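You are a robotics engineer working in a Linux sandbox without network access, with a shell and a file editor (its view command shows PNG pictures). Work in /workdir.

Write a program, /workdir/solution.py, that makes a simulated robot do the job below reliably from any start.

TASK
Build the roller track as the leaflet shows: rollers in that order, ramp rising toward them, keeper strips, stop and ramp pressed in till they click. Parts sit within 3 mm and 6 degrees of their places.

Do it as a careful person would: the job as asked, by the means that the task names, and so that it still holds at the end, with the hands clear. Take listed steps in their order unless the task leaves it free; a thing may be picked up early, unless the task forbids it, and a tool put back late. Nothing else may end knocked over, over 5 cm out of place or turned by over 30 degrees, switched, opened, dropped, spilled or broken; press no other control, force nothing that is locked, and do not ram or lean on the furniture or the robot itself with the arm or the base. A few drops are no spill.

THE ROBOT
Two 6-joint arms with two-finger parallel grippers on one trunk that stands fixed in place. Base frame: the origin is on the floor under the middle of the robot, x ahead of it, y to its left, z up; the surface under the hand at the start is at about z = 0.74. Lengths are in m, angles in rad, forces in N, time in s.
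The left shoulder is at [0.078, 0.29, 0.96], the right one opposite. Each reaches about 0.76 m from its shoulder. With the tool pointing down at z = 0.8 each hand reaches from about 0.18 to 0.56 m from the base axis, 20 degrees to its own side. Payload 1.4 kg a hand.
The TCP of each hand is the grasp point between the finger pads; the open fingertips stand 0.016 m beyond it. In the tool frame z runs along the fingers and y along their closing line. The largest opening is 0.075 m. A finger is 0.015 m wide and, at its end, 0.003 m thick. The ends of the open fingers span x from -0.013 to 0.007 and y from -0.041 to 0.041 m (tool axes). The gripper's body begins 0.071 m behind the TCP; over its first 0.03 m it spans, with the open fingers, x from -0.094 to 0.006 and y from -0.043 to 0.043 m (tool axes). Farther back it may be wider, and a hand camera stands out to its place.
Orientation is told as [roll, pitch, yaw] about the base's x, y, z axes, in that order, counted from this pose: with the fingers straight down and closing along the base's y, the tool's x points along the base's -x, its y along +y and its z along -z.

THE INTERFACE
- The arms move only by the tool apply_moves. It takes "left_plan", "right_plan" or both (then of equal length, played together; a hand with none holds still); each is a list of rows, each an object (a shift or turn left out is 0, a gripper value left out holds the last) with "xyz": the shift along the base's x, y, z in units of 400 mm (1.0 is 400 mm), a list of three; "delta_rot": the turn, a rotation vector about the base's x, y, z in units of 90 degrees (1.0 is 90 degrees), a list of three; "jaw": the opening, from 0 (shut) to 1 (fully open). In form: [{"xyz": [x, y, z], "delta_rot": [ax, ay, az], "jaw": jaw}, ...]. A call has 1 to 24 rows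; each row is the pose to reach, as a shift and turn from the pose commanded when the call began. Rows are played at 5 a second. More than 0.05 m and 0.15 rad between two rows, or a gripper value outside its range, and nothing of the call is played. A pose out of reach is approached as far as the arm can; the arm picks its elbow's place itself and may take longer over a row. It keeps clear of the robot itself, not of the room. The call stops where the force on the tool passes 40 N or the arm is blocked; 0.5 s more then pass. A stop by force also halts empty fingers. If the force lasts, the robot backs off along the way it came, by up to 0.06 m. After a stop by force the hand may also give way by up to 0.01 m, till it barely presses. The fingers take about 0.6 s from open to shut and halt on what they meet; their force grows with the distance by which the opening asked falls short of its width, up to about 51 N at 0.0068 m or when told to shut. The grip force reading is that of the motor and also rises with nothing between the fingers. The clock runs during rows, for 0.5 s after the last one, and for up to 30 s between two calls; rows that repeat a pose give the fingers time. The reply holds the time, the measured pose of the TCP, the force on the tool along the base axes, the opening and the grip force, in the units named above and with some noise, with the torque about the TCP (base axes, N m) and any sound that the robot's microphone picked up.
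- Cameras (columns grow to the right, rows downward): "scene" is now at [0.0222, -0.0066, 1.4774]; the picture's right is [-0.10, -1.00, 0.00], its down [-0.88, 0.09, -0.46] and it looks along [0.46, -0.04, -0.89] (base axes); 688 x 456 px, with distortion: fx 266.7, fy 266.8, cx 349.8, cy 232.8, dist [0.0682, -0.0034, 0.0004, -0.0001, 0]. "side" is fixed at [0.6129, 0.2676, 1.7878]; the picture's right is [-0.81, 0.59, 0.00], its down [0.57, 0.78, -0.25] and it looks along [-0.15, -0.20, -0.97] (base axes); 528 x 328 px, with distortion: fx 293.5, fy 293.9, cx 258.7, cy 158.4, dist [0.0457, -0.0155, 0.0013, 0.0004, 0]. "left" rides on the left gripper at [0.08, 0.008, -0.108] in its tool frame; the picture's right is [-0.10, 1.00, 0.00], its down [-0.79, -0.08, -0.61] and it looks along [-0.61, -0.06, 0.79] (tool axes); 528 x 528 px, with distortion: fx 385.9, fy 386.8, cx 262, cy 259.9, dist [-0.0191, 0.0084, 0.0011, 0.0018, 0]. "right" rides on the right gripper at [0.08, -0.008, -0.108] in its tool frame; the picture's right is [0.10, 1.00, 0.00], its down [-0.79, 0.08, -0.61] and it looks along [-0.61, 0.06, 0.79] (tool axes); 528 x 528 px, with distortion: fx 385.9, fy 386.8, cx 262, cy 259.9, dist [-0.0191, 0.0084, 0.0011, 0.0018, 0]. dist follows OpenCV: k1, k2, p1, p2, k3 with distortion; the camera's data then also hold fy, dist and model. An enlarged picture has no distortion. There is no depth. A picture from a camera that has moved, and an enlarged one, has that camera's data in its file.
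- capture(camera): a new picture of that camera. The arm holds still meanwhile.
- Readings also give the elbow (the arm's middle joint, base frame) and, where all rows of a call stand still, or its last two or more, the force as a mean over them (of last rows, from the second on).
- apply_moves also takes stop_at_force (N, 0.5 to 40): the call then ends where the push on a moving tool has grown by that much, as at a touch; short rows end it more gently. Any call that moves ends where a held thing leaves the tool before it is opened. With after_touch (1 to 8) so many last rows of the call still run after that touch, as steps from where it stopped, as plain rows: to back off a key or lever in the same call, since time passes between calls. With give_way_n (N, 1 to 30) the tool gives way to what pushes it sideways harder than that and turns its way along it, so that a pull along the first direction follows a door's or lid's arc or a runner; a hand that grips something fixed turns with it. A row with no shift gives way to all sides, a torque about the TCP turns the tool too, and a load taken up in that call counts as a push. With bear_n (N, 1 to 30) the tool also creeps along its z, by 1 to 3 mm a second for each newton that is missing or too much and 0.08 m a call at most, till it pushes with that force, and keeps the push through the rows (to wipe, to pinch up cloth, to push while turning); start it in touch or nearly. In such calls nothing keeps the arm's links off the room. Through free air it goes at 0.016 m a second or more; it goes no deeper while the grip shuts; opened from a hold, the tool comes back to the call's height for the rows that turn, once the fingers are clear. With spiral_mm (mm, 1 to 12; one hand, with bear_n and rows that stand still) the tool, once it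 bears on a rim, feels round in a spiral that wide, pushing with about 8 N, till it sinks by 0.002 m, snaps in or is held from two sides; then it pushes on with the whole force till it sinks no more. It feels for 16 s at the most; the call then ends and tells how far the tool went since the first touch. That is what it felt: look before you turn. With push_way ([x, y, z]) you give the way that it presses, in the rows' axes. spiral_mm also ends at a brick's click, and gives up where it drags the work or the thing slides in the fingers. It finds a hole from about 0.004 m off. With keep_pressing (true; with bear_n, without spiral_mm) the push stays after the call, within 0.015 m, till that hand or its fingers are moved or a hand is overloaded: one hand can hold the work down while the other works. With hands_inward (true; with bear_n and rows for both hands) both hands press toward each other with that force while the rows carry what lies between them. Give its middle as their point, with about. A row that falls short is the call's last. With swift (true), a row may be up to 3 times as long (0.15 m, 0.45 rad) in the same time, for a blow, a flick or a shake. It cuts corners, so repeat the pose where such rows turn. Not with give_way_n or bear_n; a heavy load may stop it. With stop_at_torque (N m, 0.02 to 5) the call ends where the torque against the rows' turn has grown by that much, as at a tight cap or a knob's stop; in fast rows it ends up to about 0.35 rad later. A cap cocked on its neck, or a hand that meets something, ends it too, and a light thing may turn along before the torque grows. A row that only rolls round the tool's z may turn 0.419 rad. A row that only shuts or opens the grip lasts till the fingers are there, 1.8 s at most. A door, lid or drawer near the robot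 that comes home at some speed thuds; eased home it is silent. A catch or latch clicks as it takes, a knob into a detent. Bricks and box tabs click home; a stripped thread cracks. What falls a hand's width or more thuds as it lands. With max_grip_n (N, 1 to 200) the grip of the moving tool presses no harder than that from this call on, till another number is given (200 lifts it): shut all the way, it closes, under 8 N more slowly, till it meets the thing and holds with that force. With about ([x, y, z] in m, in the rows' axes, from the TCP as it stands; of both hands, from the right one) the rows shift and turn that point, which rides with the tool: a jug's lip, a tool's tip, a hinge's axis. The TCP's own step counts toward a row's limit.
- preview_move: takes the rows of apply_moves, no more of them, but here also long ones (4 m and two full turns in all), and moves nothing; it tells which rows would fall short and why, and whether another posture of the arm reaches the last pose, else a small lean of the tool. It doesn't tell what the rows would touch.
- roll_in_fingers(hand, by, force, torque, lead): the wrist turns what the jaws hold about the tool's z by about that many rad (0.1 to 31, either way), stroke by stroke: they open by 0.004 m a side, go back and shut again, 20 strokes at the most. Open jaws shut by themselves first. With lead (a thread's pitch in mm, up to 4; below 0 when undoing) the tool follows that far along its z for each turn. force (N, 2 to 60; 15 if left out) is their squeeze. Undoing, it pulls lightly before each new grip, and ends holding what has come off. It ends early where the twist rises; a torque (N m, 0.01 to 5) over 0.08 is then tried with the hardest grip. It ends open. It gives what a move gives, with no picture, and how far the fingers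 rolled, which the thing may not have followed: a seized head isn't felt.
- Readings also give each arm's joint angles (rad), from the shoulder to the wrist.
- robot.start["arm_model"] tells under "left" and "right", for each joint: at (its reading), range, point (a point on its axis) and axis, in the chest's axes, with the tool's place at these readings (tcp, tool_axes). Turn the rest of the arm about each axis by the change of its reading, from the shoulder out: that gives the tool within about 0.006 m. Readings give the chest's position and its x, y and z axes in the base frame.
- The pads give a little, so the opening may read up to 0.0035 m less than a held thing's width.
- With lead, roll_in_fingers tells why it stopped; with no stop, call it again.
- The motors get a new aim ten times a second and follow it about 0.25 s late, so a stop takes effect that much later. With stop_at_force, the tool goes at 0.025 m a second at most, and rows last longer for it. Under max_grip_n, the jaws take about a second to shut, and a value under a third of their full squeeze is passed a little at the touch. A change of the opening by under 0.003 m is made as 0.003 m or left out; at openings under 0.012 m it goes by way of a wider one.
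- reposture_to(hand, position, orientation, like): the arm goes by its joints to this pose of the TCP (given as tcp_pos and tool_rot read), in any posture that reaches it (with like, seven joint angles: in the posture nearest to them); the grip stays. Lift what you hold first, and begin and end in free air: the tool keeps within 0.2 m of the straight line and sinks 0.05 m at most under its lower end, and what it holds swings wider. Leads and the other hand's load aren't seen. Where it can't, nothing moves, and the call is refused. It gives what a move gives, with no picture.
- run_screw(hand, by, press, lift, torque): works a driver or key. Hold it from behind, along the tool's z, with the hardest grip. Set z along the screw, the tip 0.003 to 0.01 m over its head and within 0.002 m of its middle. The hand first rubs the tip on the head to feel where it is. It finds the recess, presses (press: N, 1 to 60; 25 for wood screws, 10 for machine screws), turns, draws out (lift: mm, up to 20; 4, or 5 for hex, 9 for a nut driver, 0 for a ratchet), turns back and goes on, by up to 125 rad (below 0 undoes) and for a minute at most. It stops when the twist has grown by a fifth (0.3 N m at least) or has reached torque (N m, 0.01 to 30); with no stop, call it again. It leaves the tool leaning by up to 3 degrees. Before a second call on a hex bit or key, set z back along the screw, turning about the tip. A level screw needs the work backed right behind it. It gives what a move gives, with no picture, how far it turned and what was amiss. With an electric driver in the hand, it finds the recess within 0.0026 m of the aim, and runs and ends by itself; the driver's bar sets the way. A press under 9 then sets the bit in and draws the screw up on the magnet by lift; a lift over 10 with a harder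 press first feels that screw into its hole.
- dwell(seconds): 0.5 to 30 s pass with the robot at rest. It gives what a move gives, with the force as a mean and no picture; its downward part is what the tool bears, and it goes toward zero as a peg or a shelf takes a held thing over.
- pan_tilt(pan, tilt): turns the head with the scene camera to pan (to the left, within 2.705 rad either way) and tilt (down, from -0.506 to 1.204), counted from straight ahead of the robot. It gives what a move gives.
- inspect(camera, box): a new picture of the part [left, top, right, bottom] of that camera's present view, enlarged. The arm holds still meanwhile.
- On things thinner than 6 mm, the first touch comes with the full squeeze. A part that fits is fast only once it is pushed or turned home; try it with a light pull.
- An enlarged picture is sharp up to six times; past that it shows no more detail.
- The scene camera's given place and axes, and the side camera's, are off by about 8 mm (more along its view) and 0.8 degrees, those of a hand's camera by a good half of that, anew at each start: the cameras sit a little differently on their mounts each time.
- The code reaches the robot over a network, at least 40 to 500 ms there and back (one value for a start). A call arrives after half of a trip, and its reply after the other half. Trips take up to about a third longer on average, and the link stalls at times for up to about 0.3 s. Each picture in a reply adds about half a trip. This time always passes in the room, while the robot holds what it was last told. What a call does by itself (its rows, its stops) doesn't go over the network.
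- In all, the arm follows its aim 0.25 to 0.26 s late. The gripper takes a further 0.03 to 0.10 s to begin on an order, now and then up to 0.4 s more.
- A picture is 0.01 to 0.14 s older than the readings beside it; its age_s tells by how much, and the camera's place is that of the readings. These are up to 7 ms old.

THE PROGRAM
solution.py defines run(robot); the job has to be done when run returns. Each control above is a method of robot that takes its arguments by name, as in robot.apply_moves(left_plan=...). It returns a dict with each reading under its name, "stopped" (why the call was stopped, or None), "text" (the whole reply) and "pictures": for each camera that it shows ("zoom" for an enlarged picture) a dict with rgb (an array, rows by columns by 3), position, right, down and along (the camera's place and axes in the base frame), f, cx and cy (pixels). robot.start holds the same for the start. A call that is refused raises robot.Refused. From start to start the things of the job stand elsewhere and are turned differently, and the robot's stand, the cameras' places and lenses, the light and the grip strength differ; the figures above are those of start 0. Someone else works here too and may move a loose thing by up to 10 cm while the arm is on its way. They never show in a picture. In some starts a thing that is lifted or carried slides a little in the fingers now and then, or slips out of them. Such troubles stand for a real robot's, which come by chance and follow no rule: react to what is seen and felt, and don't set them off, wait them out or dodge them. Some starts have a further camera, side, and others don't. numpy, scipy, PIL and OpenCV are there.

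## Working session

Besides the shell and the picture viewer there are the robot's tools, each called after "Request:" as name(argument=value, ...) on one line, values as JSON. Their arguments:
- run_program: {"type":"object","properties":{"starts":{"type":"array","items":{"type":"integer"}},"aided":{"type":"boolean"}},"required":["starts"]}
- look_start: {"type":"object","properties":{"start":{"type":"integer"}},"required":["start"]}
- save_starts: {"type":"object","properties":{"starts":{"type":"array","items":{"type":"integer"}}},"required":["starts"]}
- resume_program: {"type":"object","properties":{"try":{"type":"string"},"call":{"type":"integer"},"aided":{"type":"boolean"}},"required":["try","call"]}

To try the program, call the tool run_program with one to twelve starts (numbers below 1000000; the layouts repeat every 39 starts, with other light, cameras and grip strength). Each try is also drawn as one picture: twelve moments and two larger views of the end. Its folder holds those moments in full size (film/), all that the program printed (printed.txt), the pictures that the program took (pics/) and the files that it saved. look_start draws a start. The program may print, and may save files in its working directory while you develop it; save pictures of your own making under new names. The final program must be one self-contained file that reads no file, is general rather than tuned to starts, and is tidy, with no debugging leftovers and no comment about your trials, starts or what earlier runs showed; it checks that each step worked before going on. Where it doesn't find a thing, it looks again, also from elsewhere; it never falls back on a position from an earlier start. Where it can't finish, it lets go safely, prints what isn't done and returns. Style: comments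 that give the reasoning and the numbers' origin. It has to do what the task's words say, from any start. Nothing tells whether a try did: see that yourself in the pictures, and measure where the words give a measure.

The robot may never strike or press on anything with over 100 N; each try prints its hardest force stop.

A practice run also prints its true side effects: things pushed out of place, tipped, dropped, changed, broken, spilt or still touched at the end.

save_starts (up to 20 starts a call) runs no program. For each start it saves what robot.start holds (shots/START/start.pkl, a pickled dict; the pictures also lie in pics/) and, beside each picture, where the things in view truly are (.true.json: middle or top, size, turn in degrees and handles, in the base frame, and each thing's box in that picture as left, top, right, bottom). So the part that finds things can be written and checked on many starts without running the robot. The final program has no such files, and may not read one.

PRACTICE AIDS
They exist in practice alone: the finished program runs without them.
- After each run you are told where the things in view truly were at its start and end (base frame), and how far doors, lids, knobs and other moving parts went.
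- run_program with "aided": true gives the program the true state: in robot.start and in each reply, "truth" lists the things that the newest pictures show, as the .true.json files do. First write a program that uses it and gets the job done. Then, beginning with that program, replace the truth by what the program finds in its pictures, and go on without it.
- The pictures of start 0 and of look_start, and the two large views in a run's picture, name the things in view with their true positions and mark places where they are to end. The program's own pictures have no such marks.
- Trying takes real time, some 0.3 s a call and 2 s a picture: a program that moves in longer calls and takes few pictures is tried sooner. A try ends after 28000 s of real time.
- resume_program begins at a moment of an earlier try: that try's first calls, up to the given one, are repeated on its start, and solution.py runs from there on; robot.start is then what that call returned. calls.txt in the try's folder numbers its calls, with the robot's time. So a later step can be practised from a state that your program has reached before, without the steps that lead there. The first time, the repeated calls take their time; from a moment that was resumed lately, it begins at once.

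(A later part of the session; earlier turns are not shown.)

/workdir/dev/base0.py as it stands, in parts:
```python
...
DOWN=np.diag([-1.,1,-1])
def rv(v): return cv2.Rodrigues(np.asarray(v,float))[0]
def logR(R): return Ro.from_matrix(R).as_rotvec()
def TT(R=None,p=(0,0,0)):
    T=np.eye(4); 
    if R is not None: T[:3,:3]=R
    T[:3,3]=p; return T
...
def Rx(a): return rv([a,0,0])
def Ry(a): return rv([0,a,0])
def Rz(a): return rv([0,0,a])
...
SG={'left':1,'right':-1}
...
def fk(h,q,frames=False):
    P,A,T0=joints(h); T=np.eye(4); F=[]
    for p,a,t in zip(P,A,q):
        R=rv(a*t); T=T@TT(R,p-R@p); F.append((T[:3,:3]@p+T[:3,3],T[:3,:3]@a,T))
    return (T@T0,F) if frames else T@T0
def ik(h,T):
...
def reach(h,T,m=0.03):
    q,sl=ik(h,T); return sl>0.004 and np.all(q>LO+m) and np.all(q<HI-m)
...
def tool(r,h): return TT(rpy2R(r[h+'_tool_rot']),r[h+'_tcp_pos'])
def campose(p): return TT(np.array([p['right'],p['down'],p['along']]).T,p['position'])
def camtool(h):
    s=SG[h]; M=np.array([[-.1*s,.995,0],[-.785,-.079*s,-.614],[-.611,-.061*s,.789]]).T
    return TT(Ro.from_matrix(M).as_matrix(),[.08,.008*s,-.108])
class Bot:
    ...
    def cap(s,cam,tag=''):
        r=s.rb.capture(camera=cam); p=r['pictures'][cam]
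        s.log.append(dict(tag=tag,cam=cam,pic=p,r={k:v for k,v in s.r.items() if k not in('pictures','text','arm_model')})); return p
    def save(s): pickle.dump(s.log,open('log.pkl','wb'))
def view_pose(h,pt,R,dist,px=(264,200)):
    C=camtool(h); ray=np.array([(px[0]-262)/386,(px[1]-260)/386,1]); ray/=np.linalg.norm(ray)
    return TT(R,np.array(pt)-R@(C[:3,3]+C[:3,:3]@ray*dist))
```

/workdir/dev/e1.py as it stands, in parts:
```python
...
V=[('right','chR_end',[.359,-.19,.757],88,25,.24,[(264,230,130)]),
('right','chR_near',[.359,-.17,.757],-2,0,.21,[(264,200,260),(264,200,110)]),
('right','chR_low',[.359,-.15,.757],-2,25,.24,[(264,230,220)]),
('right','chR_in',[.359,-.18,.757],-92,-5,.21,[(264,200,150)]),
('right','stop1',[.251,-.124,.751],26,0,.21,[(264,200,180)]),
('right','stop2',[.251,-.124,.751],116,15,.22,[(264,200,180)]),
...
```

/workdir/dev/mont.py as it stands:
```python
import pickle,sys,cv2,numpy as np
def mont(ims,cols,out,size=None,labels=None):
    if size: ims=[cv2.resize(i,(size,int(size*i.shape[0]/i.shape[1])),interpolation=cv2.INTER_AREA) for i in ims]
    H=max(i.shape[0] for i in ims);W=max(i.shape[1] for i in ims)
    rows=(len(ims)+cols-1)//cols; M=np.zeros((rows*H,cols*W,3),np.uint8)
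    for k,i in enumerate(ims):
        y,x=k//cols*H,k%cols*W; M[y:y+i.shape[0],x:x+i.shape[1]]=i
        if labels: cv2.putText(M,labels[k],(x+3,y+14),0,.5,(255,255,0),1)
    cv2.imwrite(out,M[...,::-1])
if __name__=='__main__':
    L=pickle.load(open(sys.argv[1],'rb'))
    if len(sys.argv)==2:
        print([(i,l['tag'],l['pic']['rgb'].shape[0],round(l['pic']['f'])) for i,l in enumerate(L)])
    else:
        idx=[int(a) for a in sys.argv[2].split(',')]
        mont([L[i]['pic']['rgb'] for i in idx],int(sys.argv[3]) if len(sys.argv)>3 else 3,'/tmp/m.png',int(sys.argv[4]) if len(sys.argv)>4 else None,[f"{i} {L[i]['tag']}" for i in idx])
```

View /tmp/m.png

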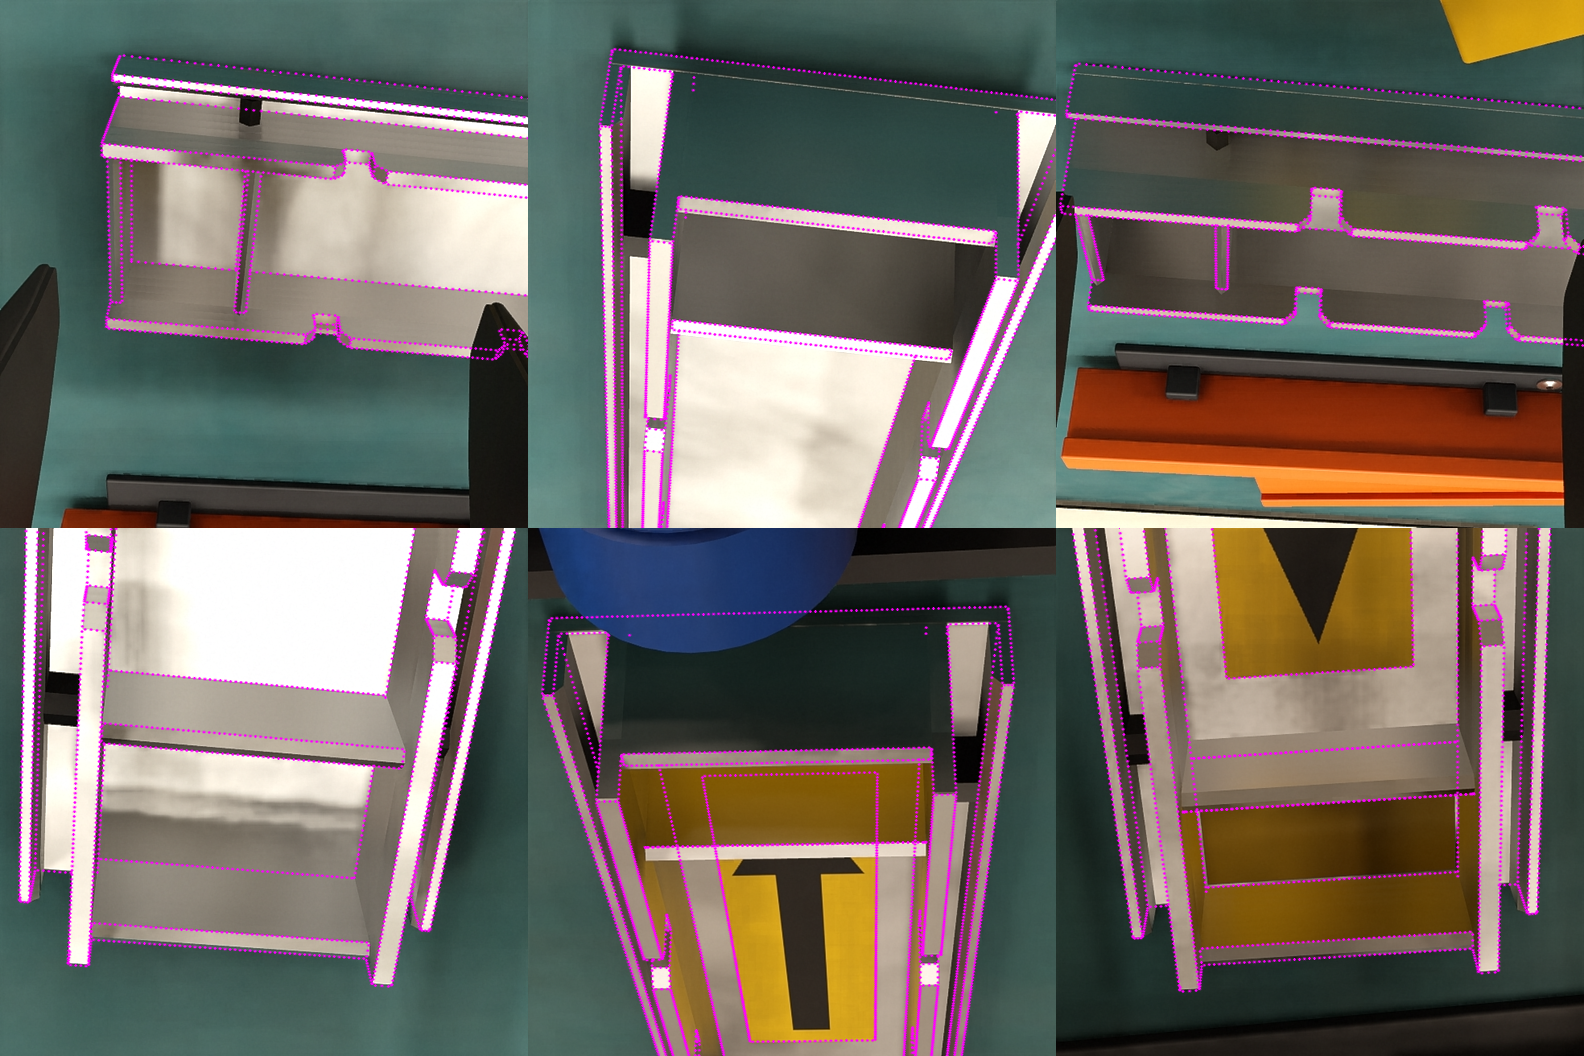

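```bash
cd /workdir
cat >> dev/base0.py <<'E'
def jgo(s,h,T,jaw=None):
    C=s.cmd[h]; q0=ik(h,C)[0]; q1=ik(h,T)[0]
    n=int(max(1,np.ceil(np.linalg.norm(T[:3,3]-C[:3,3])/.04)))
    while True:
        W=[C]+[TT(fk(h,q0+(q1-q0)*(i+1)/n)[:3,:3],C[:3,3]+(T[:3,3]-C[:3,3])*(i+1)/n) for i in range(n)]
        if max(np.linalg.norm(logR(b[:3,:3]@a[:3,:3].T)) for a,b in zip(W,W[1:]))<.14: break
        n+=1
    W=W[1:]
    while W:
        C=s.cmd[h]; k=[]
        while W and len(k)<18: k.append(W.pop(0))
        rows=[{'xyz':list((X[:3,3]-C[:3,3])/.4),'delta_rot':list(logR(X[:3,:3]@C[:3,:3].T)/(np.pi/2))} for X in k]
        if jaw is not None:
            for r in rows: r['jaw']=jaw
        s.r=s.rb.apply_moves(**{h+'_plan':rows}); s.cmd[h]=k[-1]
        if s.r['stopped']: print('STOPPED',s.r['stopped'])
Bot.jgo=jgo
def RR(yaw,out=0,lean=0): return Rz(np.radians(yaw))@Ry(-np.radians(out))@Rx(np.radians(lean))@DOWN
E
cat > dev/e2.py <<'E'
def poses(h,cx,cy,n,seed):
    g=np.random.default_rng(seed); out=[]
    while len(out)<n:
        yaw=g.uniform(-110,110); R=Rz(g.uniform(-3,3))
        ax=g.uniform(0,2*np.pi); R=rv(np.radians(g.uniform(0,35))*np.array([np.cos(ax),np.sin(ax),0]))@RR(yaw)
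        T=view_pose(h,[cx,cy+SG[h]*g.uniform(-.05,.2),.76],R,g.uniform(.2,.32),(264,190))
        if reach(h,T,.08) and T[2,3]>.82 and ik(h,T)[1]>.012 and T[0,3]>.2 and SG[h]*T[1,3]>-.12 and (T@camtool(h))[2,3]>.9 and T[0,3]<.55: out.append(T)
    return out
def run(robot):
    b=Bot(robot)
    ch=[t for t in robot.start['truth'] if t['name']=='track channel'][0]; cx,cy=ch['centre'][:2]
    park={h:TT(DOWN,[.25,.45*SG[h],1.0]) for h in SG}
    b.jgo('left',park['left'])
    for h in ('right','left'):
        P=poses(h,cx,cy,16,1+SG[h])
        for T in P:
            b.jgo(h,T); b.cap(h,'cal'); b.log[-1]['cmd']=T
        for k,v in enumerate([(.02,0,0,0,0,0),(-.02,0,0,0,0,0),(0,.02,0,0,0,0),(0,-.02,0,0,0,0),(0,0,0,0,0,.15),(0,0,0,0,0,-.15)]):
            T=view_pose(h,[cx,cy+SG[h]*.12,.76],DOWN,.23,(264,190))
            b.jgo(h,TT(rv(v[3:])@T[:3,:3],T[:3,3]+v[:3])); b.jgo(h,T); b.cap(h,'rep'); b.log[-1]['cmd']=T
        b.jgo(h,park[h])
    b.save()
E
cat dev/base0.py dev/e2.py > solution.py
```

```text
(no output)
```

Request:
run_program(starts=[0,8,13], aided=true)

```text
start 0: the program ran to its end; ended at 166 s after 107 calls; force stops 0; side effects: none; picture: runs/005_start0/film.png
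truly, at the start (base frame, m): track channel middle [0.367, 0.03, 0.756], turned -92.0 degrees; plain roller middle [0.306, 0.335, 0.763], turned 0.0 degrees; brake roller middle [0.372, -0.335, 0.763], turned 0.0 degrees; plain roller middle [0.437, 0.335, 0.763], turned 0.0 degrees; plain roller middle [0.504, 0.335, 0.763], turned 0.0 degrees; brake roller middle [0.503, -0.335, 0.763], turned 0.0 degrees; plain roller middle [0.437, -0.335, 0.763], turned 0.0 degrees; plain roller middle [0.305, -0.335, 0.763], turned 0.0 degrees; entry roller middle [0.371, 0.335, 0.763], turned 0.0 degrees; keeper strip middle [0.635, 0.174, 0.745], turned 91.0 degrees; keeper strip middle [0.486, 0.136, 0.763], turned 73.0 degrees; keeper strip middle [0.49, -0.135, 0.763], turned -90.0 degrees; keeper strip middle [0.603, -0.068, 0.745], turned 101.0 degrees; carton stop middle [0.251, -0.124, 0.751], turned -154.0 degrees; entry ramp middle [0.257, 0.185, 0.755], turned -75.0 degrees
truly, at the end (base frame, m): track channel middle [0.367, 0.03, 0.756], turned -92.0 degrees; plain roller middle [0.306, 0.335, 0.763], turned 0.0 degrees; brake roller middle [0.372, -0.335, 0.763], turned 0.0 degrees; plain roller middle [0.437, 0.335, 0.763], turned 0.0 degrees; plain roller middle [0.504, 0.335, 0.763], turned 0.0 degrees; brake roller middle [0.503, -0.335, 0.763], turned 0.0 degrees; plain roller middle [0.437, -0.335, 0.763], turned 0.0 degrees; plain roller middle [0.305, -0.335, 0.763], turned 0.0 degrees; entry roller middle [0.371, 0.335, 0.763], turned 0.0 degrees; keeper strip middle [0.635, 0.174, 0.745], turned 91.0 degrees; keeper strip middle [0.486, 0.136, 0.763], turned 73.0 degrees; keeper strip middle [0.49, -0.135, 0.763], turned -90.0 degrees; keeper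 strip middle [0.603, -0.068, 0.745], turned 101.0 degrees; carton stop middle [0.251, -0.124, 0.751], turned -154.0 degrees; entry ramp middle [0.257, 0.185, 0.755], turned -75.0 degrees

start 8: the program ran to its end; ended at 127 s after 106 calls; force stops 0; side effects: none; picture: runs/005_start8/film.png
truly, at the start (base frame, m): track channel middle [0.345, 0.05, 0.756], turned -90.0 degrees; plain roller middle [0.256, 0.385, 0.763], turned 0.0 degrees; brake roller middle [0.322, -0.285, 0.763], turned 0.0 degrees; plain roller middle [0.387, 0.385, 0.763], turned 0.0 degrees; plain roller middle [0.454, 0.385, 0.763], turned 0.0 degrees; brake roller middle [0.453, -0.285, 0.763], turned 0.0 degrees; plain roller middle [0.387, -0.285, 0.763], turned 0.0 degrees; plain roller middle [0.255, -0.285, 0.763], turned 0.0 degrees; entry roller middle [0.321, 0.385, 0.763], turned 0.0 degrees; keeper strip middle [0.428, 0.221, 0.763], turned 107.0 degrees; keeper strip middle [0.489, 0.185, 0.763], turned -90.0 degrees; keeper strip middle [0.208, -0.263, 0.747], turned -93.0 degrees; keeper strip middle [0.565, 0.168, 0.745], turned -93.0 degrees; carton stop middle [0.241, -0.066, 0.751], turned 119.0 degrees; entry ramp middle [0.23, 0.184, 0.755], turned -61.0 degrees; leaflet middle [0.724, 0.284, 0.873], turned -93.0 degrees
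truly, at the end (base frame, m): track channel middle [0.345, 0.05, 0.756], turned -90.0 degrees; plain roller middle [0.256, 0.385, 0.763], turned 0.0 degrees; brake roller middle [0.322, -0.285, 0.763], turned 0.0 degrees; plain roller middle [0.387, 0.385, 0.763], turned 0.0 degrees; plain roller middle [0.454, 0.385, 0.763], turned 0.0 degrees; brake roller middle [0.453, -0.285, 0.763], turned 0.0 degrees; plain roller middle [0.387, -0.285, 0.763], turned 0.0 degrees; plain roller middle [0.255, -0.285, 0.763], turned 0.0 degrees; entry roller middle [0.321, 0.385, 0.763], turned 0.0 degrees; keeper strip middle [0.428, 0.221, 0.763], turned 107.0 degrees; keeper strip middle [0.489, 0.185, 0.763], turned -90.0 degrees; keeper strip middle [0.208, -0.263, 0.747], turned -93.0 degrees; keeper strip middle [0.565, 0.168, 0.745], turned -93.0 degrees; carton stop middle [0.241, -0.066, 0.751], turned 119.0 degrees; entry ramp middle [0.23, 0.184, 0.755], turned -61.0 degrees

start 13: the program ran to its end; ended at 126 s after 105 calls; force stops 0; side effects: none; picture: runs/005_start13/film.png
truly, at the start (base frame, m): track channel middle [0.375, -0.097, 0.756], turned 88.0 degrees; plain roller middle [0.306, 0.235, 0.763], turned 0.0 degrees; brake roller middle [0.372, -0.435, 0.763], turned 0.0 degrees; plain roller middle [0.437, 0.235, 0.763], turned 0.0 degrees; plain roller middle [0.504, 0.235, 0.763], turned 0.0 degrees; brake roller middle [0.503, -0.435, 0.763], turned 0.0 degrees; plain roller middle [0.437, -0.435, 0.763], turned 0.0 degrees; plain roller middle [0.305, -0.435, 0.763], turned 0.0 degrees; entry roller middle [0.371, 0.235, 0.763], turned 0.0 degrees; keeper strip middle [0.636, 0.085, 0.745], turned -85.0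 degrees; keeper strip middle [0.539, 0.035, 0.763], turned -90.0 degrees; keeper strip middle [0.49, -0.235, 0.763], turned -90.0 degrees; keeper strip middle [0.523, -0.26, 0.763], turned -90.0 degrees; carton stop middle [0.614, -0.115, 0.751], turned 172.0 degrees; entry ramp middle [0.258, 0.141, 0.755], turned -129.0 degrees
truly, at the end (base frame, m): track channel middle [0.375, -0.097, 0.756], turned 88.0 degrees; plain roller middle [0.306, 0.235, 0.763], turned 0.0 degrees; brake roller middle [0.372, -0.435, 0.763], turned 0.0 degrees; plain roller middle [0.437, 0.235, 0.763], turned 0.0 degrees; plain roller middle [0.504, 0.235, 0.763], turned 0.0 degrees; brake roller middle [0.503, -0.435, 0.763], turned 0.0 degrees; plain roller middle [0.437, -0.435, 0.763], turned 0.0 degrees; plain roller middle [0.305, -0.435, 0.763], turned 0.0 degrees; entry roller middle [0.371, 0.235, 0.763], turned 0.0 degrees; keeper strip middle [0.636, 0.085, 0.745], turned -85.0 degrees; keeper strip middle [0.539, 0.035, 0.763], turned -90.0 degrees; keeper strip middle [0.49, -0.235, 0.763], turned -90.0 degrees; keeper strip middle [0.523, -0.26, 0.763], turned -90.0 degrees; carton stop middle [0.614, -0.115, 0.751], turned 172.0 degrees; entry ramp middle [0.258, 0.141, 0.755], turned -129.0 degrees
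```

```bash
cd /workdir; ls runs
```

```text
003_start0
004_start0
005_start0
005_start13
005_start8
```

```bash
mkdir -p /workdir/src; cd /workdir; cat > src/10_geom.py <<'E'
import time

import cv2
import numpy as np
from scipy.spatial import ConvexHull
from scipy.spatial.transform import Rotation

MM = 1e-3
DEG = np.pi / 180
HANDS = ("left", "right")
SIDE = {"left": 1, "right": -1}
OTHER = {"left": "right", "right": "left"}
TABLE = 0.74
UP = np.array([0.0, 0.0, 1.0])
DOWN = np.diag([-1.0, 1.0, -1.0])  # tool axes at roll = pitch = yaw = 0


# ---------------------------------------------------------------- rigid motions

def rot(v):
    return cv2.Rodrigues(np.asarray(v, float))[0]


def rot_x(a):
    return rot([a, 0, 0])


def rot_y(a):
    return rot([0, a, 0])


def rot_z(a):
    return rot([0, 0, a])


def log_rot(R):
    return Rotation.from_matrix(R).as_rotvec()


def pose(R=None, p=(0, 0, 0)):
    T = np.eye(4)
    if R is not None:
        T[:3, :3] = R
    T[:3, 3] = p
    return T


def shift(x, y, z):
    return pose(None, (x, y, z))


def inv(T):
    return pose(T[:3, :3].T, -T[:3, :3].T @ T[:3, 3])


def apply(T, P):
    return np.asarray(P) @ T[:3, :3].T + T[:3, 3]


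def motion(v):
    """Pose from a small shift v[:3] and a turn v[3:]."""
    return pose(rot(v[3:]), v[:3])


def log_pose(T):
    return np.r_[T[:3, 3], log_rot(T[:3, :3])]


def skew(p):
    return np.array([[0, -p[2], p[1]], [p[2], 0, -p[0]], [-p[1], p[0], 0]])


def adjoint(T):
    """Carries a small motion from the frame T into T's parent frame."""
    R = T[:3, :3]
    return np.block([[R, skew(T[:3, 3]) @ R], [np.zeros((3, 3)), R]])


def unit(v):
    v = np.asarray(v, float)
    return v / np.maximum(np.linalg.norm(v, axis=-1, keepdims=True), 1e-12)


def norm(v):
    return float(np.linalg.norm(v))


def wrap(a):
    return (a + np.pi) % (2 * np.pi) - np.pi


def apart(A, B):
    """Distance and angle between two poses."""
    return norm(A[:3, 3] - B[:3, 3]), norm(log_rot(A[:3, :3] @ B[:3, :3].T))


def blend(A, B, t):
    turn = log_rot(B[:3, :3] @ A[:3, :3].T)
    return pose(rot(turn * t) @ A[:3, :3], A[:3, 3] + (B[:3, 3] - A[:3, 3]) * t)


def moved(T, d):
    """T shifted by d along the parent's axes."""
    return shift(*d) @ T


def heading(v):
    return float(np.arctan2(v[1], v[0]))

E
cat > src/20_shape.py <<'E'

# ---------------------------------------------------------------- shapes

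def box(x0, x1, y0, y1, z0, z1):
    return np.array([[x, y, z] for x in (x0, x1) for y in (y0, y1) for z in (z0, z1)], float)


def prism(xz, y0, y1):
    return np.array([[x, y, z] for x, z in xz for y in (y0, y1)], float)


def face_planes(V):
    E = ConvexHull(V).equations
    return E[np.unique(np.round(E, 5) + 0.0, axis=0, return_index=True)[1]]


class Shape:
    """A thing as convex solids (they hide and collide) and edges (they show in pictures).

    All is given in mm. An edge may be rounded: then it is the axis of the rounding,
    and the outline that a camera sees lies one radius beside it.
    """

    def __init__(self):
        self.corners, self.planes, self.edges = [], [], []

    def solid(self, V):
        self.corners.append(V * MM)
        self.planes.append(face_planes(V * MM))

    def line(self, a, b, weight=1.0):
        self.edges.append(np.r_[np.multiply(a, MM), np.multiply(b, MM), np.zeros(7), weight, weight])

    def path(self, points, weight=1.0):
        for a, b in zip(points, points[1:]):
            self.line(a, b, weight)

    def body(self, V, radius=0.0, crease=0.5, keep=None):
        """A convex solid with its own edges; crease weighs those inside its outline."""
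        self.solid(V)
        planes = face_planes(V)
        on = np.abs(V @ planes[:, :3].T + planes[:, 3]) < 1e-3
        core = np.array([v + np.linalg.lstsq(planes[o, :3], np.full(o.sum(), -radius), rcond=None)[0]
                         for v, o in zip(V, on)])
        for i in range(len(V)):
            for j in range(i):
                faces = np.flatnonzero(on[i] & on[j])
                if len(faces) == 2 and (keep is None or keep(V[i], V[j])):
                    n1, n2 = planes[faces, :3]
                    inner = crease if n1 @ n2 < 0.85 else 0.0  # facets of a round face don't show
                    self.edges.append(np.r_[core[i] * MM, core[j] * MM, n1, n2, radius * MM, 1.0, inner])

    def done(self):
        self.edges = np.array(self.edges).reshape(-1, 15)
        self.hull = np.vstack(self.corners)
        self.centres = np.array([V.mean(0) for V in self.corners])
        self.radii = np.array([np.linalg.norm(V - V.mean(0), axis=1).max() for V in self.corners])
        return self

    def hides(self, P, eye, margin):
        """Which of the points P lie behind this shape, grown by margin, as seen from eye."""
        hidden = np.zeros(len(P), bool)
        ray = eye - P
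        length = np.einsum("ij,ij->i", ray, ray)
        for E, c, r in zip(self.planes, self.centres, self.radii):
            t = np.clip(np.einsum("ij,ij->i", c - P, ray) / length, 0, 1)
            off = P + ray * t[:, None] - c
            near = np.flatnonzero((np.einsum("ij,ij->i", off, off) < (r + 2 * abs(margin)) ** 2) & ~hidden)
            if len(near):
                a = P[near] @ E[:, :3].T + E[:, 3] - margin
                b = ray[near] @ E[:, :3].T + 1e-12
                t = -a / b
                hidden[near] = np.where(b < 0, t, 0).max(1).clip(0) < np.where(b > 0, t, 1).min(1).clip(None, 1)
        return hidden

    def gap(self, P):
        """Distance of each point from the shape (a lower bound near edges; below 0 inside)."""
        return np.min([(P @ E[:, :3].T + E[:, 3]).max(1) for E in self.planes], axis=0)

E
cat > src/30_vision.py <<'E'

# ---------------------------------------------------------------- pictures

BINS = 8  # edge directions told apart in the coarse search


class Picture:
    """One picture with its camera: projection, and maps of where edges lie."""

    def __init__(self, data, camera):
        self.rgb = data["rgb"]
        self.camera = camera
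        self.size = np.array(self.rgb.shape[1::-1])
        self.f = np.array([data["f"], data.get("fy", data["f"])], float)
        self.c = np.array([data["cx"], data["cy"]], float)
        self.dist = None if data.get("dist") is None else np.array(data["dist"], float)
        axes = np.array([data["right"], data["down"], data["along"]]).T
        self.told = pose(Rotation.from_matrix(axes).as_matrix(), data["position"])
        # The root evens out contrast, so that black parts keep their edges.
        self.tone = cv2.GaussianBlur(np.sqrt(self.rgb.astype(np.float32) + 8), (0, 0), 0.8)
        self._nearest = None
        self._grain = None

    def project(self, P):
        xy = P[..., :2] / np.maximum(P[..., 2:], 1e-3)
        if self.dist is not None:
            k1, k2, p1, p2, _ = self.dist
            x, y = xy[..., 0], xy[..., 1]
            r = np.minimum(x * x + y * y, 4.0)
            d = 1 + r * (k1 + r * k2)
            xy = np.stack([x * d + 2 * p1 * x * y + p2 * (r + 2 * x * x),
                           y * d + p1 * (r + 2 * y * y) + 2 * p2 * x * y], -1)
        return xy * self.f + self.c

    def rays(self, u):
        xy = (np.asarray(u, float).reshape(-1, 2) - self.c) / self.f
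        if self.dist is not None:
            xy = cv2.undistortPoints(xy[:, None], np.eye(3), self.dist)[:, 0]
        return np.c_[xy, np.ones(len(xy))]

    def inside(self, u, border=0):
        return np.all((u >= border) & (u <= self.size - 1 - border), axis=-1)

    def slopes(self):
        return [cv2.Sobel(self.tone, cv2.CV_32F, *d, scale=1 / 8) for d in ((1, 0), (0, 1))]

    @property
    def grain(self):
        """The slope that noise and the mat's mottle give; an edge must stand out of it."""
        if self._grain is None:
            gx, gy = self.slopes()
            self._grain = max(0.035, float(np.percentile(np.sqrt((gx * gx + gy * gy).sum(2))[::3, ::3], 40)))
        return self._grain

    def nearest_edges(self):
        """For each direction and pixel, the nearest edge pixel of about that direction."""
        if self._nearest is None:
            gx, gy = self.slopes()
            xx, xy, yy = (gx * gx).sum(2), (gx * gy).sum(2), (gy * gy).sum(2)
            angle = 0.5 * np.arctan2(2 * xy, xx - yy)
            strength = np.sqrt(xx + yy)
            gain = 60 / self.grain
            dx, dy = [np.clip(strength * gain * f(angle), -3e4, 3e4).astype(np.int16) for f in (np.cos, np.sin)]
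            edge = cv2.Canny(dx, dy, 130, 240, L2gradient=True) > 0
            self._nearest = np.full((BINS,) + edge.shape + (2,), -999, np.int16)
            for b in range(BINS):
                mask = edge & (np.abs(np.sin(angle - b * np.pi / BINS)) < 0.36)
                if mask.any():
                    label = cv2.distanceTransformWithLabels((~mask).astype(np.uint8), cv2.DIST_L2, 3,
                                                            labelType=cv2.DIST_LABEL_PIXEL)[1]
                    self._nearest[b] = np.argwhere(mask)[:, ::-1].astype(np.int16)[label - 1]
        return self._nearest

    def edge_offsets(self, u, n, reach):
        """How far along the normals n the best edge lies from the pixels u (nan: none)."""
        s = np.arange(-reach - 1.5, reach + 1.51, 0.5)
        along = np.c_[n[:, 1], -n[:, 0]]
        profile = 0
        for k in (-1.5, 0, 1.5):
            m = (u[:, None] + n[:, None] * s[:, None] + along[:, None] * k).astype(np.float32)
            profile = profile + cv2.remap(self.tone, m[..., 0], m[..., 1], cv2.INTER_LINEAR,
                                          borderMode=cv2.BORDER_REPLICATE) / 3
        g = np.linalg.norm(profile[:, 3:] - profile[:, :-3], axis=2) / 1.5
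        s = (s[3:] + s[:-3]) / 2
        mid = g[:, 1:-1]
        peak = (mid >= g[:, 2:]) & (mid > g[:, :-2]) & (mid > 1.8 * self.grain)
        merit = peak * np.minimum(mid / self.grain, 10) * np.exp(-(s[1:-1] / (0.7 * reach)) ** 2)
        j = merit.argmax(1) + 1
        i = np.arange(len(j))
        bend = np.minimum(g[i, j - 1] - 2 * g[i, j] + g[i, j + 1], -1e-6)
        return np.where(merit.max(1) > 0, s[j] + 0.25 * (g[i, j - 1] - g[i, j + 1]) / bend, np.nan)


def outline(pic, shape, T, hiders=(), step=5.0):
    """Points on the edges that show of a shape at T: places, edge directions, weights.

    T and the poses of the hiders (shape, pose, margin) are in the camera's frame.
    """
    eye = inv(T)[:3, 3]
    E = shape.edges
    a, d = E[:, :3], E[:, 3:6] - E[:, :3]
    sight = eye - a - d / 2
    span = np.linalg.norm(np.cross(d, unit(sight)), axis=1) / np.linalg.norm(sight, axis=1) * pic.f[0] / step
    count = np.clip(np.round(span), span > 0.4, 200).astype(int)
    i = np.repeat(np.arange(len(E)), count)
    t = (np.arange(len(i)) - np.repeat(np.cumsum(count) - count, count) + 0.75) / (count[i] + 0.5)
    P, D, E = a[i] + d[i] * t[:, None], unit(d)[i], E[i]
    n1, n2, radius = E[:, 6:9], E[:, 9:12], E[:, 12:13]
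    sight = unit(eye - P)
    front1, front2 = [np.einsum("ij,ij->i", n, sight) >= 0 for n in (n1, n2)]
    out = unit(np.cross(D, sight))
    out *= np.sign(np.einsum("ij,ij->i", out, n1 + n2))[:, None]
    rim = front1 != front2
    P = P + radius * np.where(rim[:, None], out, unit(n1 + n2))
    # A rounded edge is tested where the sharp corner of its solid is.
    probe = P + radius * unit(n1 + n2) * 0.75
    w = np.where(rim, E[:, 13], E[:, 14] * front1)
    C = apply(T, P)
    keep = (w > 0) & (C[:, 2] > 0.03) & pic.inside(pic.project(C), 3)
    keep[keep] = ~shape.hides(probe[keep], eye, -0.15 * MM)
    for other, at, margin in hiders:
        back = inv(at)
        keep[keep] = ~other.hides(apply(back, C[keep]), back[:3, 3], margin)
    return P[keep], D[keep], w[keep]


def linearise(pic, P, D, T):
    """Pixels, edge normals, and how a small motion in the shape's frame shifts the edges."""
    C = apply(T, P)
    u = pic.project(C)
    flow = np.stack([(pic.project(C + T[:3, k] * 1e-5) - u) / 1e-5 for k in range(3)], -1)
    t = unit(np.einsum("ijk,ik->ij", flow, D))
    n = np.c_[-t[:, 1], t[:, 0]]
    push = np.einsum("ij,ijk->ik", n, flow)
    return u, n, np.c_[push, np.cross(P, push)]


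class Fit:
    """T: pose in the camera's frame. info: what the picture tells of a motion in the shape's
    frame. share: the part of the outline that lies on edges. seen: the outline's length, px."""

    def __init__(self, T, info=None, share=0.0, seen=0.0, strain=0.0):
        self.T, self.share, self.seen, self.strain = T, share, seen, strain
        self.info = np.zeros((6, 6)) if info is None else info


def search(pic, shape, T, spread, hiders, keep):
    """Coarse search round T: the best few distinct values of xi, for poses T * motion(spread @ xi)."""
    P, D, w = outline(pic, shape, T, hiders, 4.0)
    if len(P) < 12:
        return []
    rng = np.random.default_rng(0)
    pick = rng.permutation(len(P))[:350]
    P, D, w = P[pick], D[pick], w[pick]
    u, n, J = linearise(pic, P, D, T)
    J = J @ spread
    sway = float(np.sqrt(np.mean((J * J).sum(1))))
    if sway < 1.0:
        return [np.zeros(spread.shape[1])]
    bins = np.round(np.arctan2(n[:, 1], n[:, 0]) / np.pi * BINS).astype(int) % BINS
    nearest = pic.nearest_edges()
    P32, top = P.astype(np.float32), pic.size - 1

    def misses(xi, m=len(P)):
        v = xi @ spread.T
        R = (T[:3, :3] @ Rotation.from_rotvec(v[:, 3:]).as_matrix()).astype(np.float32)
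        u = pic.project(P32[:m] @ R.transpose(0, 2, 1) + apply(T, v[:, :3])[:, None].astype(np.float32))
        at = np.clip(u + 0.5, 0, top).astype(int)
        return nearest[bins[:m], at[..., 1], at[..., 0]] - u

    def merit(xi, width, m=len(P)):
        miss = (misses(xi, m) ** 2).sum(2)
        return np.exp(-miss / (2 * width ** 2)) @ w[:m] / w[:m].sum() - 0.002 * (xi * xi).sum(1)

    k = spread.shape[1]
    xi = rng.normal(size=(int(np.clip(12 * sway ** 2, 60, 4000)), k)) * 1.2
    xi[0] = 0
    width = float(np.clip(sway / 4, 1.5, 7))
    xi = xi[np.argsort(-merit(xi, width, min(len(P), 160)))[:int(np.clip(5 * sway, 12, 90))]]
    for width in np.geomspace(width, 1.0, 9):
        miss = misses(xi)
        weight = w / (1 + (miss * miss).sum(2) / width ** 2) ** 2 / (width ** 2 * len(P) / 60)
        JW = J.T * weight[:, None]
        pull = JW @ (miss * n).sum(2)[..., None] - xi[..., None]
        xi = xi + np.linalg.solve(JW @ J + np.eye(k), pull)[..., 0]
    best = []
    for x in xi[np.argsort(-merit(xi, 1.0))]:
        if all(np.sqrt(np.mean((J @ (x - y)) ** 2)) > 1.2 for y in best):
            best.append(x)
        if len(best) == keep:
            break
    return best


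def refine(pic, shape, T0, spread, xi, hiders, reaches=(3.0, 2.0, 1.5)):
    """Pull the outline onto the edges next to it, to a fraction of a pixel."""
    k = spread.shape[1]
    P, D, w = outline(pic, shape, T0 @ motion(spread @ xi), hiders, 4.0)
    if len(P) < 12:
        return Fit(T0)
    # Neighbouring points err alike, so a whole outline counts as 40 independent ones at most.
    trust = 1 / (0.3 ** 2 * max(1.0, w.sum() / 40))
    for reach in reaches:
        u, n, J = linearise(pic, P, D, T0 @ motion(spread @ xi))
        miss = pic.edge_offsets(u, n, reach)
        found = np.isfinite(miss)
        miss, A, step = np.nan_to_num(miss), J @ spread, np.zeros(k)
        for _ in range(3):
            left = miss - A @ step
            weight = found * w * trust / (1 + (left / (0.4 * reach)) ** 2)
            step = np.linalg.solve((A.T * weight) @ A + np.eye(k), (A.T * weight) @ miss - xi)
        xi = xi + step
    share = (found * w * np.exp(-0.5 * ((miss - A @ step) / 0.7) ** 2)).sum() / w.sum()
    return Fit(T0 @ motion(spread @ xi), (J.T * weight) @ J, share, 4.0 * w.sum(), float(xi @ xi))


def fit_shape(pic, shape, T, spread, hiders=(), keep=3):
    """The pose near T that best explains the picture.

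    spread (6 x k) holds the standard motions, in the shape's frame, by which T may be off.
    """
    fits = [refine(pic, shape, T, spread, xi, hiders) for xi in search(pic, shape, T, spread, hiders, keep)]
    return max(fits, key=lambda f: f.share - 0.002 * f.strain, default=Fit(T))

E
cat > src/25_parts.py <<'E'

# The parts' sizes, in mm, are measured from enlarged pictures of them.
# Channel frame: origin on the mat under its middle, the arrow points along -x.
NOTCHES = (np.arange(8) - 3.5) * 52


def make_channel():
    s = Shape()
    s.solid(box(-240, 240, -34, 34, 0, 3))
    top = [(-240, 32)]
    for x in NOTCHES:
        top += [(x - 6, 32), (x - 3.4, 29), (x - 3.4, 22), (x + 3.4, 22), (x + 3.4, 29), (x + 6, 32)]
    top.append((240, 32))
    ends = [[(-240, 0), (-240, 32)]]
    for x in NOTCHES:
        ends += [[(x - 3.4, 0), (x - 3.4, 29), (x - 6, 32)], [(x + 3.4, 0), (x + 3.4, 29), (x + 6, 32)]]
    ends.append([(240, 0), (240, 32)])
    for k in (1, -1):
        s.solid(np.array([[x, k * y, z] for x in (-240, 240)
                          for y, z in ((31, 0), (31, 11), (32.4, 14), (34, 14), (34, 0))], float))
        s.solid(box(-240, 240, 22 * k, 25 * k, 0, 22))
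        for a, b in zip(ends[::2], ends[1::2]):
            s.solid(prism(a + b, 22 * k, 25 * k))
        for y in (22 * k, 25 * k):
            # Short edges are all that fixes the place along the channel, so they weigh more.
            for (x0, z0), (x1, z1) in zip(top, top[1:]):
                s.line((x0, y, z0), (x1, y, z1), 1.0 if abs(x1 - x0) > 10 else 2.0)
            s.line((-240, y, 3), (240, y, 3), 0.6)
        for x, z in top:
            s.line((x, 22 * k, z), (x, 25 * k, z), 2.0)
        s.line((-240, 34 * k, 14), (240, 34 * k, 14))
        s.line((-240, 32.4 * k, 14), (240, 32.4 * k, 14), 0.4)
        s.line((-240, 34 * k, 0), (240, 34 * k, 0), 0.3)
        for x in (-240, 240):
            s.path([(x, k * y, z) for y, z in ((34, 0), (34, 14), (32.4, 14))])
            s.path([(x, k * y, z) for y, z in ((31, 3), (25, 3), (25, 32))], 2.0)
            s.line((x, 22 * k, 32), (x, 22 * k, 24), 2.0)
    for x0 in (-240, -213, 204, 237):
        s.solid(box(x0, x0 + 3, -22, 22, 0, 24))
        for x in (x0, x0 + 3):
            s.line((x, -22, 24), (x, 22, 24), 1.5)
            s.line((x, -22, 3), (x, 22, 3), 1.0 if abs(x) < 240 else 0.0)
    s.path([(-200, -15, 3.2), (-200, 15, 3.2), (-80.3, 15, 3.2), (-80.3, -15, 3.2), (-200, -15, 3.2)])
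    return s.done()


CHANNEL = make_channel()
E
cat > dev/lib.py <<'E'
import glob,pickle,sys,json
sys.path.insert(0,'/workdir/dev')
for _f in sorted(glob.glob('/workdir/src/*.py')): exec(compile(open(_f).read(),_f,'exec'))
from mont import mont
np.set_printoptions(precision=4,suppress=True,linewidth=170)
def overlay(pic,items,hiders=(),scale=1,gam=1.,step=5):
    im=cv2.resize((255*(pic.rgb/255.)**gam).astype(np.uint8),None,fx=scale,fy=scale,interpolation=cv2.INTER_CUBIC)
    for k,(sh,T) in enumerate(items):
        P,D,w=outline(pic,sh,T,hiders,step/scale)
        for u in pic.project(apply(T,P)):
            u=(u+.5)*scale-.5; cv2.circle(im,(int(round(u[0]*8)),int(round(u[1]*8))),5,[(255,0,255),(0,255,0),(0,255,255)][k%3],-1,cv2.LINE_AA,3)
    return im
def loadpic(f):
    p=json.load(open(f+'.json')); p['rgb']=cv2.imread(f+'.png')[...,::-1].copy(); return p
E
cat > dev/t.py <<'E'
exec(open('dev/lib.py').read())
F=Shape()
for k in(1,-1): F.solid(np.array([[-13,k*36,17],[8,k*36,17],[-13,k*42,17],[8,k*42,17],[-60,k*36,-60],[8,k*36,-60],[-60,k*75,-60],[8,k*75,-60]],float))
F.solid(box(-100,10,-90,90,-120,-55)); F.done()
out={}
for s in(0,8,13):
    L=pickle.load(open(f'runs/005_start{s}/log.pkl','rb')); ims=[]
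    ch=[t for t in json.load(open(f'shots/{s}/pics/000_scene.true.json'))['things'] if t['name']=='track channel'][0]
    Tc=pose(rot_z(ch['yaw']*DEG),ch['centre'][:2]+[.74]); res=[]
    for l in L:
        t0=time.time(); h=l['cam']; pic=Picture(l['pic'],h); T=inv(pic.told)@Tc
        r=l['r']; rp=r[h+'_tool_rot']; tool=pose(rot_z(rp[2])@rot_y(rp[1])@rot_x(rp[0])@DOWN,r[h+'_tcp_pos'])
        spread=adjoint(inv(T))@np.diag([.007]*3+[2.2*DEG]*3)
        f=fit_shape(pic,CHANNEL,T,spread,[(F,inv(pic.told)@tool,.004)])
        C=Tc@inv(f.T); res.append((h,l['tag'],f,r,pic.told,Tc,l['cmd']))
        print(s,h[0],l['tag'],'%.2f %4d %.1f t=%.2f'%(f.share,f.seen,f.strain,time.time()-t0),np.round((C[:3,3]-pic.told[:3,3])*1e3,1),np.round(log_rot(C[:3,:3]@pic.told[:3,:3].T)/DEG,2)) if s==0 or f.share<.55 else 0
        ims.append(overlay(pic,[(CHANNEL,f.T)]))
    out[s]=[(h,t,f.T,f.info,f.share,r,told,Tc,cmd) for h,t,f,r,told,Tc,cmd in res]
pickle.dump(out,open('dev/cal.pkl','wb'))
E
python3 dev/t.py
```

```text
0 r cal 0.86 2370 1.8 t=0.26 [ 3.3  2.2 -7.2] [-0.07 -1.3   0.43]
0 r cal 0.86 3110 3.0 t=0.23 [ 5.  -2.1 -9.4] [ 0.35 -1.56  0.07]
0 r cal 0.76 2885 1.8 t=0.20 [-0.2  6.2 -5.3] [-0.15 -1.38  0.34]
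0 r cal 0.81 3280 2.3 t=0.21 [ 2.9 -5.2 -8.1] [-0.32 -1.05  0.11]
0 r cal 0.81 3832 1.5 t=0.22 [ 3.5  3.4 -5. ] [-0.47 -1.4   0.37]
0 r cal 0.71 2744 2.4 t=0.21 [ 1.9  4.  -7.8] [-0.41 -1.82  0.17]
0 r cal 0.90 4038 2.1 t=0.22 [ 3.7 -1.6 -7.8] [-0.31 -1.51  0.08]
0 r cal 0.75 4790 2.7 t=0.22 [  2.1  -1.5 -10.4] [-0.31 -1.3   0.25]
0 r cal 0.81 3755 2.1 t=0.22 [ 2.6 -5.8 -7.5] [-0.05 -0.75  0.15]
0 r cal 0.76 3294 1.7 t=0.24 [-1.1  5.8 -5.5] [ 0.05 -1.24  0.02]
0 r cal 0.83 3892 2.1 t=0.23 [ 6.2 -3.2 -6.4] [ 0.02 -1.15  0.1 ]
0 r cal 0.68 3191 1.5 t=0.21 [-0.3  6.9 -1.2] [-0.48 -1.48  0.31]
0 r cal 0.86 2978 1.9 t=0.23 [-1.2 -5.3 -6.8] [-0.31 -1.3  -0.1 ]
0 r cal 0.85 2815 1.2 t=0.21 [ 2.8  3.3 -5.2] [-0.07 -1.08  0.03]
0 r cal 0.89 3506 2.7 t=0.22 [ 1.9 -3.7 -9.2] [-0.38 -1.55 -0.  ]
0 r cal 0.81 3217 2.6 t=0.22 [-2.3  8.  -4.9] [-0.15 -1.73  0.46]
0 r rep 0.86 3863 2.3 t=0.22 [ 3.7 -1.9 -8.7] [-0.16 -1.38  0.13]
0 r rep 0.89 3978 1.9 t=0.22 [ 2.4 -0.6 -8. ] [-0.08 -1.49  0.37]
0 r rep 0.87 3817 2.2 t=0.24 [ 2.4 -0.7 -8.8] [-0.17 -1.4   0.39]
0 r rep 0.88 3928 2.1 t=0.21 [ 3.3 -1.8 -8. ] [-0.16 -1.52  0.07]
0 r rep 0.86 3911 2.0 t=0.22 [ 2.5 -0.8 -8.2] [-0.14 -1.41  0.42]
0 r rep 0.86 3771 2.3 t=0.22 [ 3.6 -2.1 -8.5] [-0.21 -1.48  0.04]
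0 l cal 0.85 3562 2.8 t=0.22 [2.6 3.  1.5] [1.25 2.37 2.15]
0 l cal 0.86 3484 2.7 t=0.24 [1.1 1.2 4.9] [2.06 1.78 1.83]
0 l cal 0.82 3260 3.4 t=0.21 [ 5.4 -4.2  3.1] [-0.2   2.76  1.76]
0 l cal 0.80 3083 3.9 t=0.21 [ 6.4 -1.9  4.1] [0.41 2.83 2.1 ]
0 l cal 0.89 3506 4.1 t=0.24 [2.7 3.5 2.9] [2.06 2.98 2.01]
0 l cal 0.86 3570 2.9 t=0.26 [ 1.4  3.6 -3.5] [0.63 2.94 1.41]
0 l cal 0.87 3105 2.6 t=0.22 [5.5 1.9 0.4] [1.12 1.91 2.02]
0 l cal 0.86 3672 6.2 t=0.24 [10.6  5.2 -5.8] [1.53 2.29 2.08]
0 l cal 0.74 2809 3.0 t=0.21 [ 1.3  1.7 -5.3] [0.02 2.9  1.69]
0 l cal 0.83 3924 3.6 t=0.22 [ 2.9  5.7 -0.2] [2.16 2.05 2.12]
0 l cal 0.73 4217 3.4 t=0.22 [-1.5  1.8 -2.2] [0.49 3.44 1.79]
0 l cal 0.89 3156 4.1 t=0.21 [ 8.4 -2.2  0.8] [-0.31  2.98  1.74]
0 l cal 0.84 3570 3.8 t=0.21 [ 9.2  1.2 -1.7] [1.34 1.66 2.16]
0 l cal 0.87 4315 4.0 t=0.23 [8.6 1.  0. ] [1.92 1.67 2.21]
0 l cal 0.86 4148 4.3 t=0.23 [ 9.2  1.6 -1.7] [1.95 1.75 2.12]
0 l cal 0.81 3072 4.7 t=0.21 [ 9.1  2.8 -5.1] [0.95 2.57 1.83]
0 l rep 0.89 3360 3.1 t=0.25 [5.8 0.8 1.3] [1.32 2.21 2.14]
0 l rep 0.87 3628 2.6 t=0.22 [ 5.5 -0.7  1.7] [1.23 2.06 1.86]
0 l rep 0.89 3612 2.9 t=0.22 [6.  0.8 1.6] [1.19 2.04 2.13]
0 l rep 0.89 3572 2.7 t=0.23 [ 5.3 -0.6  1.4] [1.29 2.16 1.85]
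0 l rep 0.88 3478 3.0 t=0.22 [6.  0.7 1.2] [1.25 2.05 2.18]
0 l rep 0.87 3687 2.6 t=0.23 [ 5.1 -0.4  1.6] [1.3  2.19 1.77]
```

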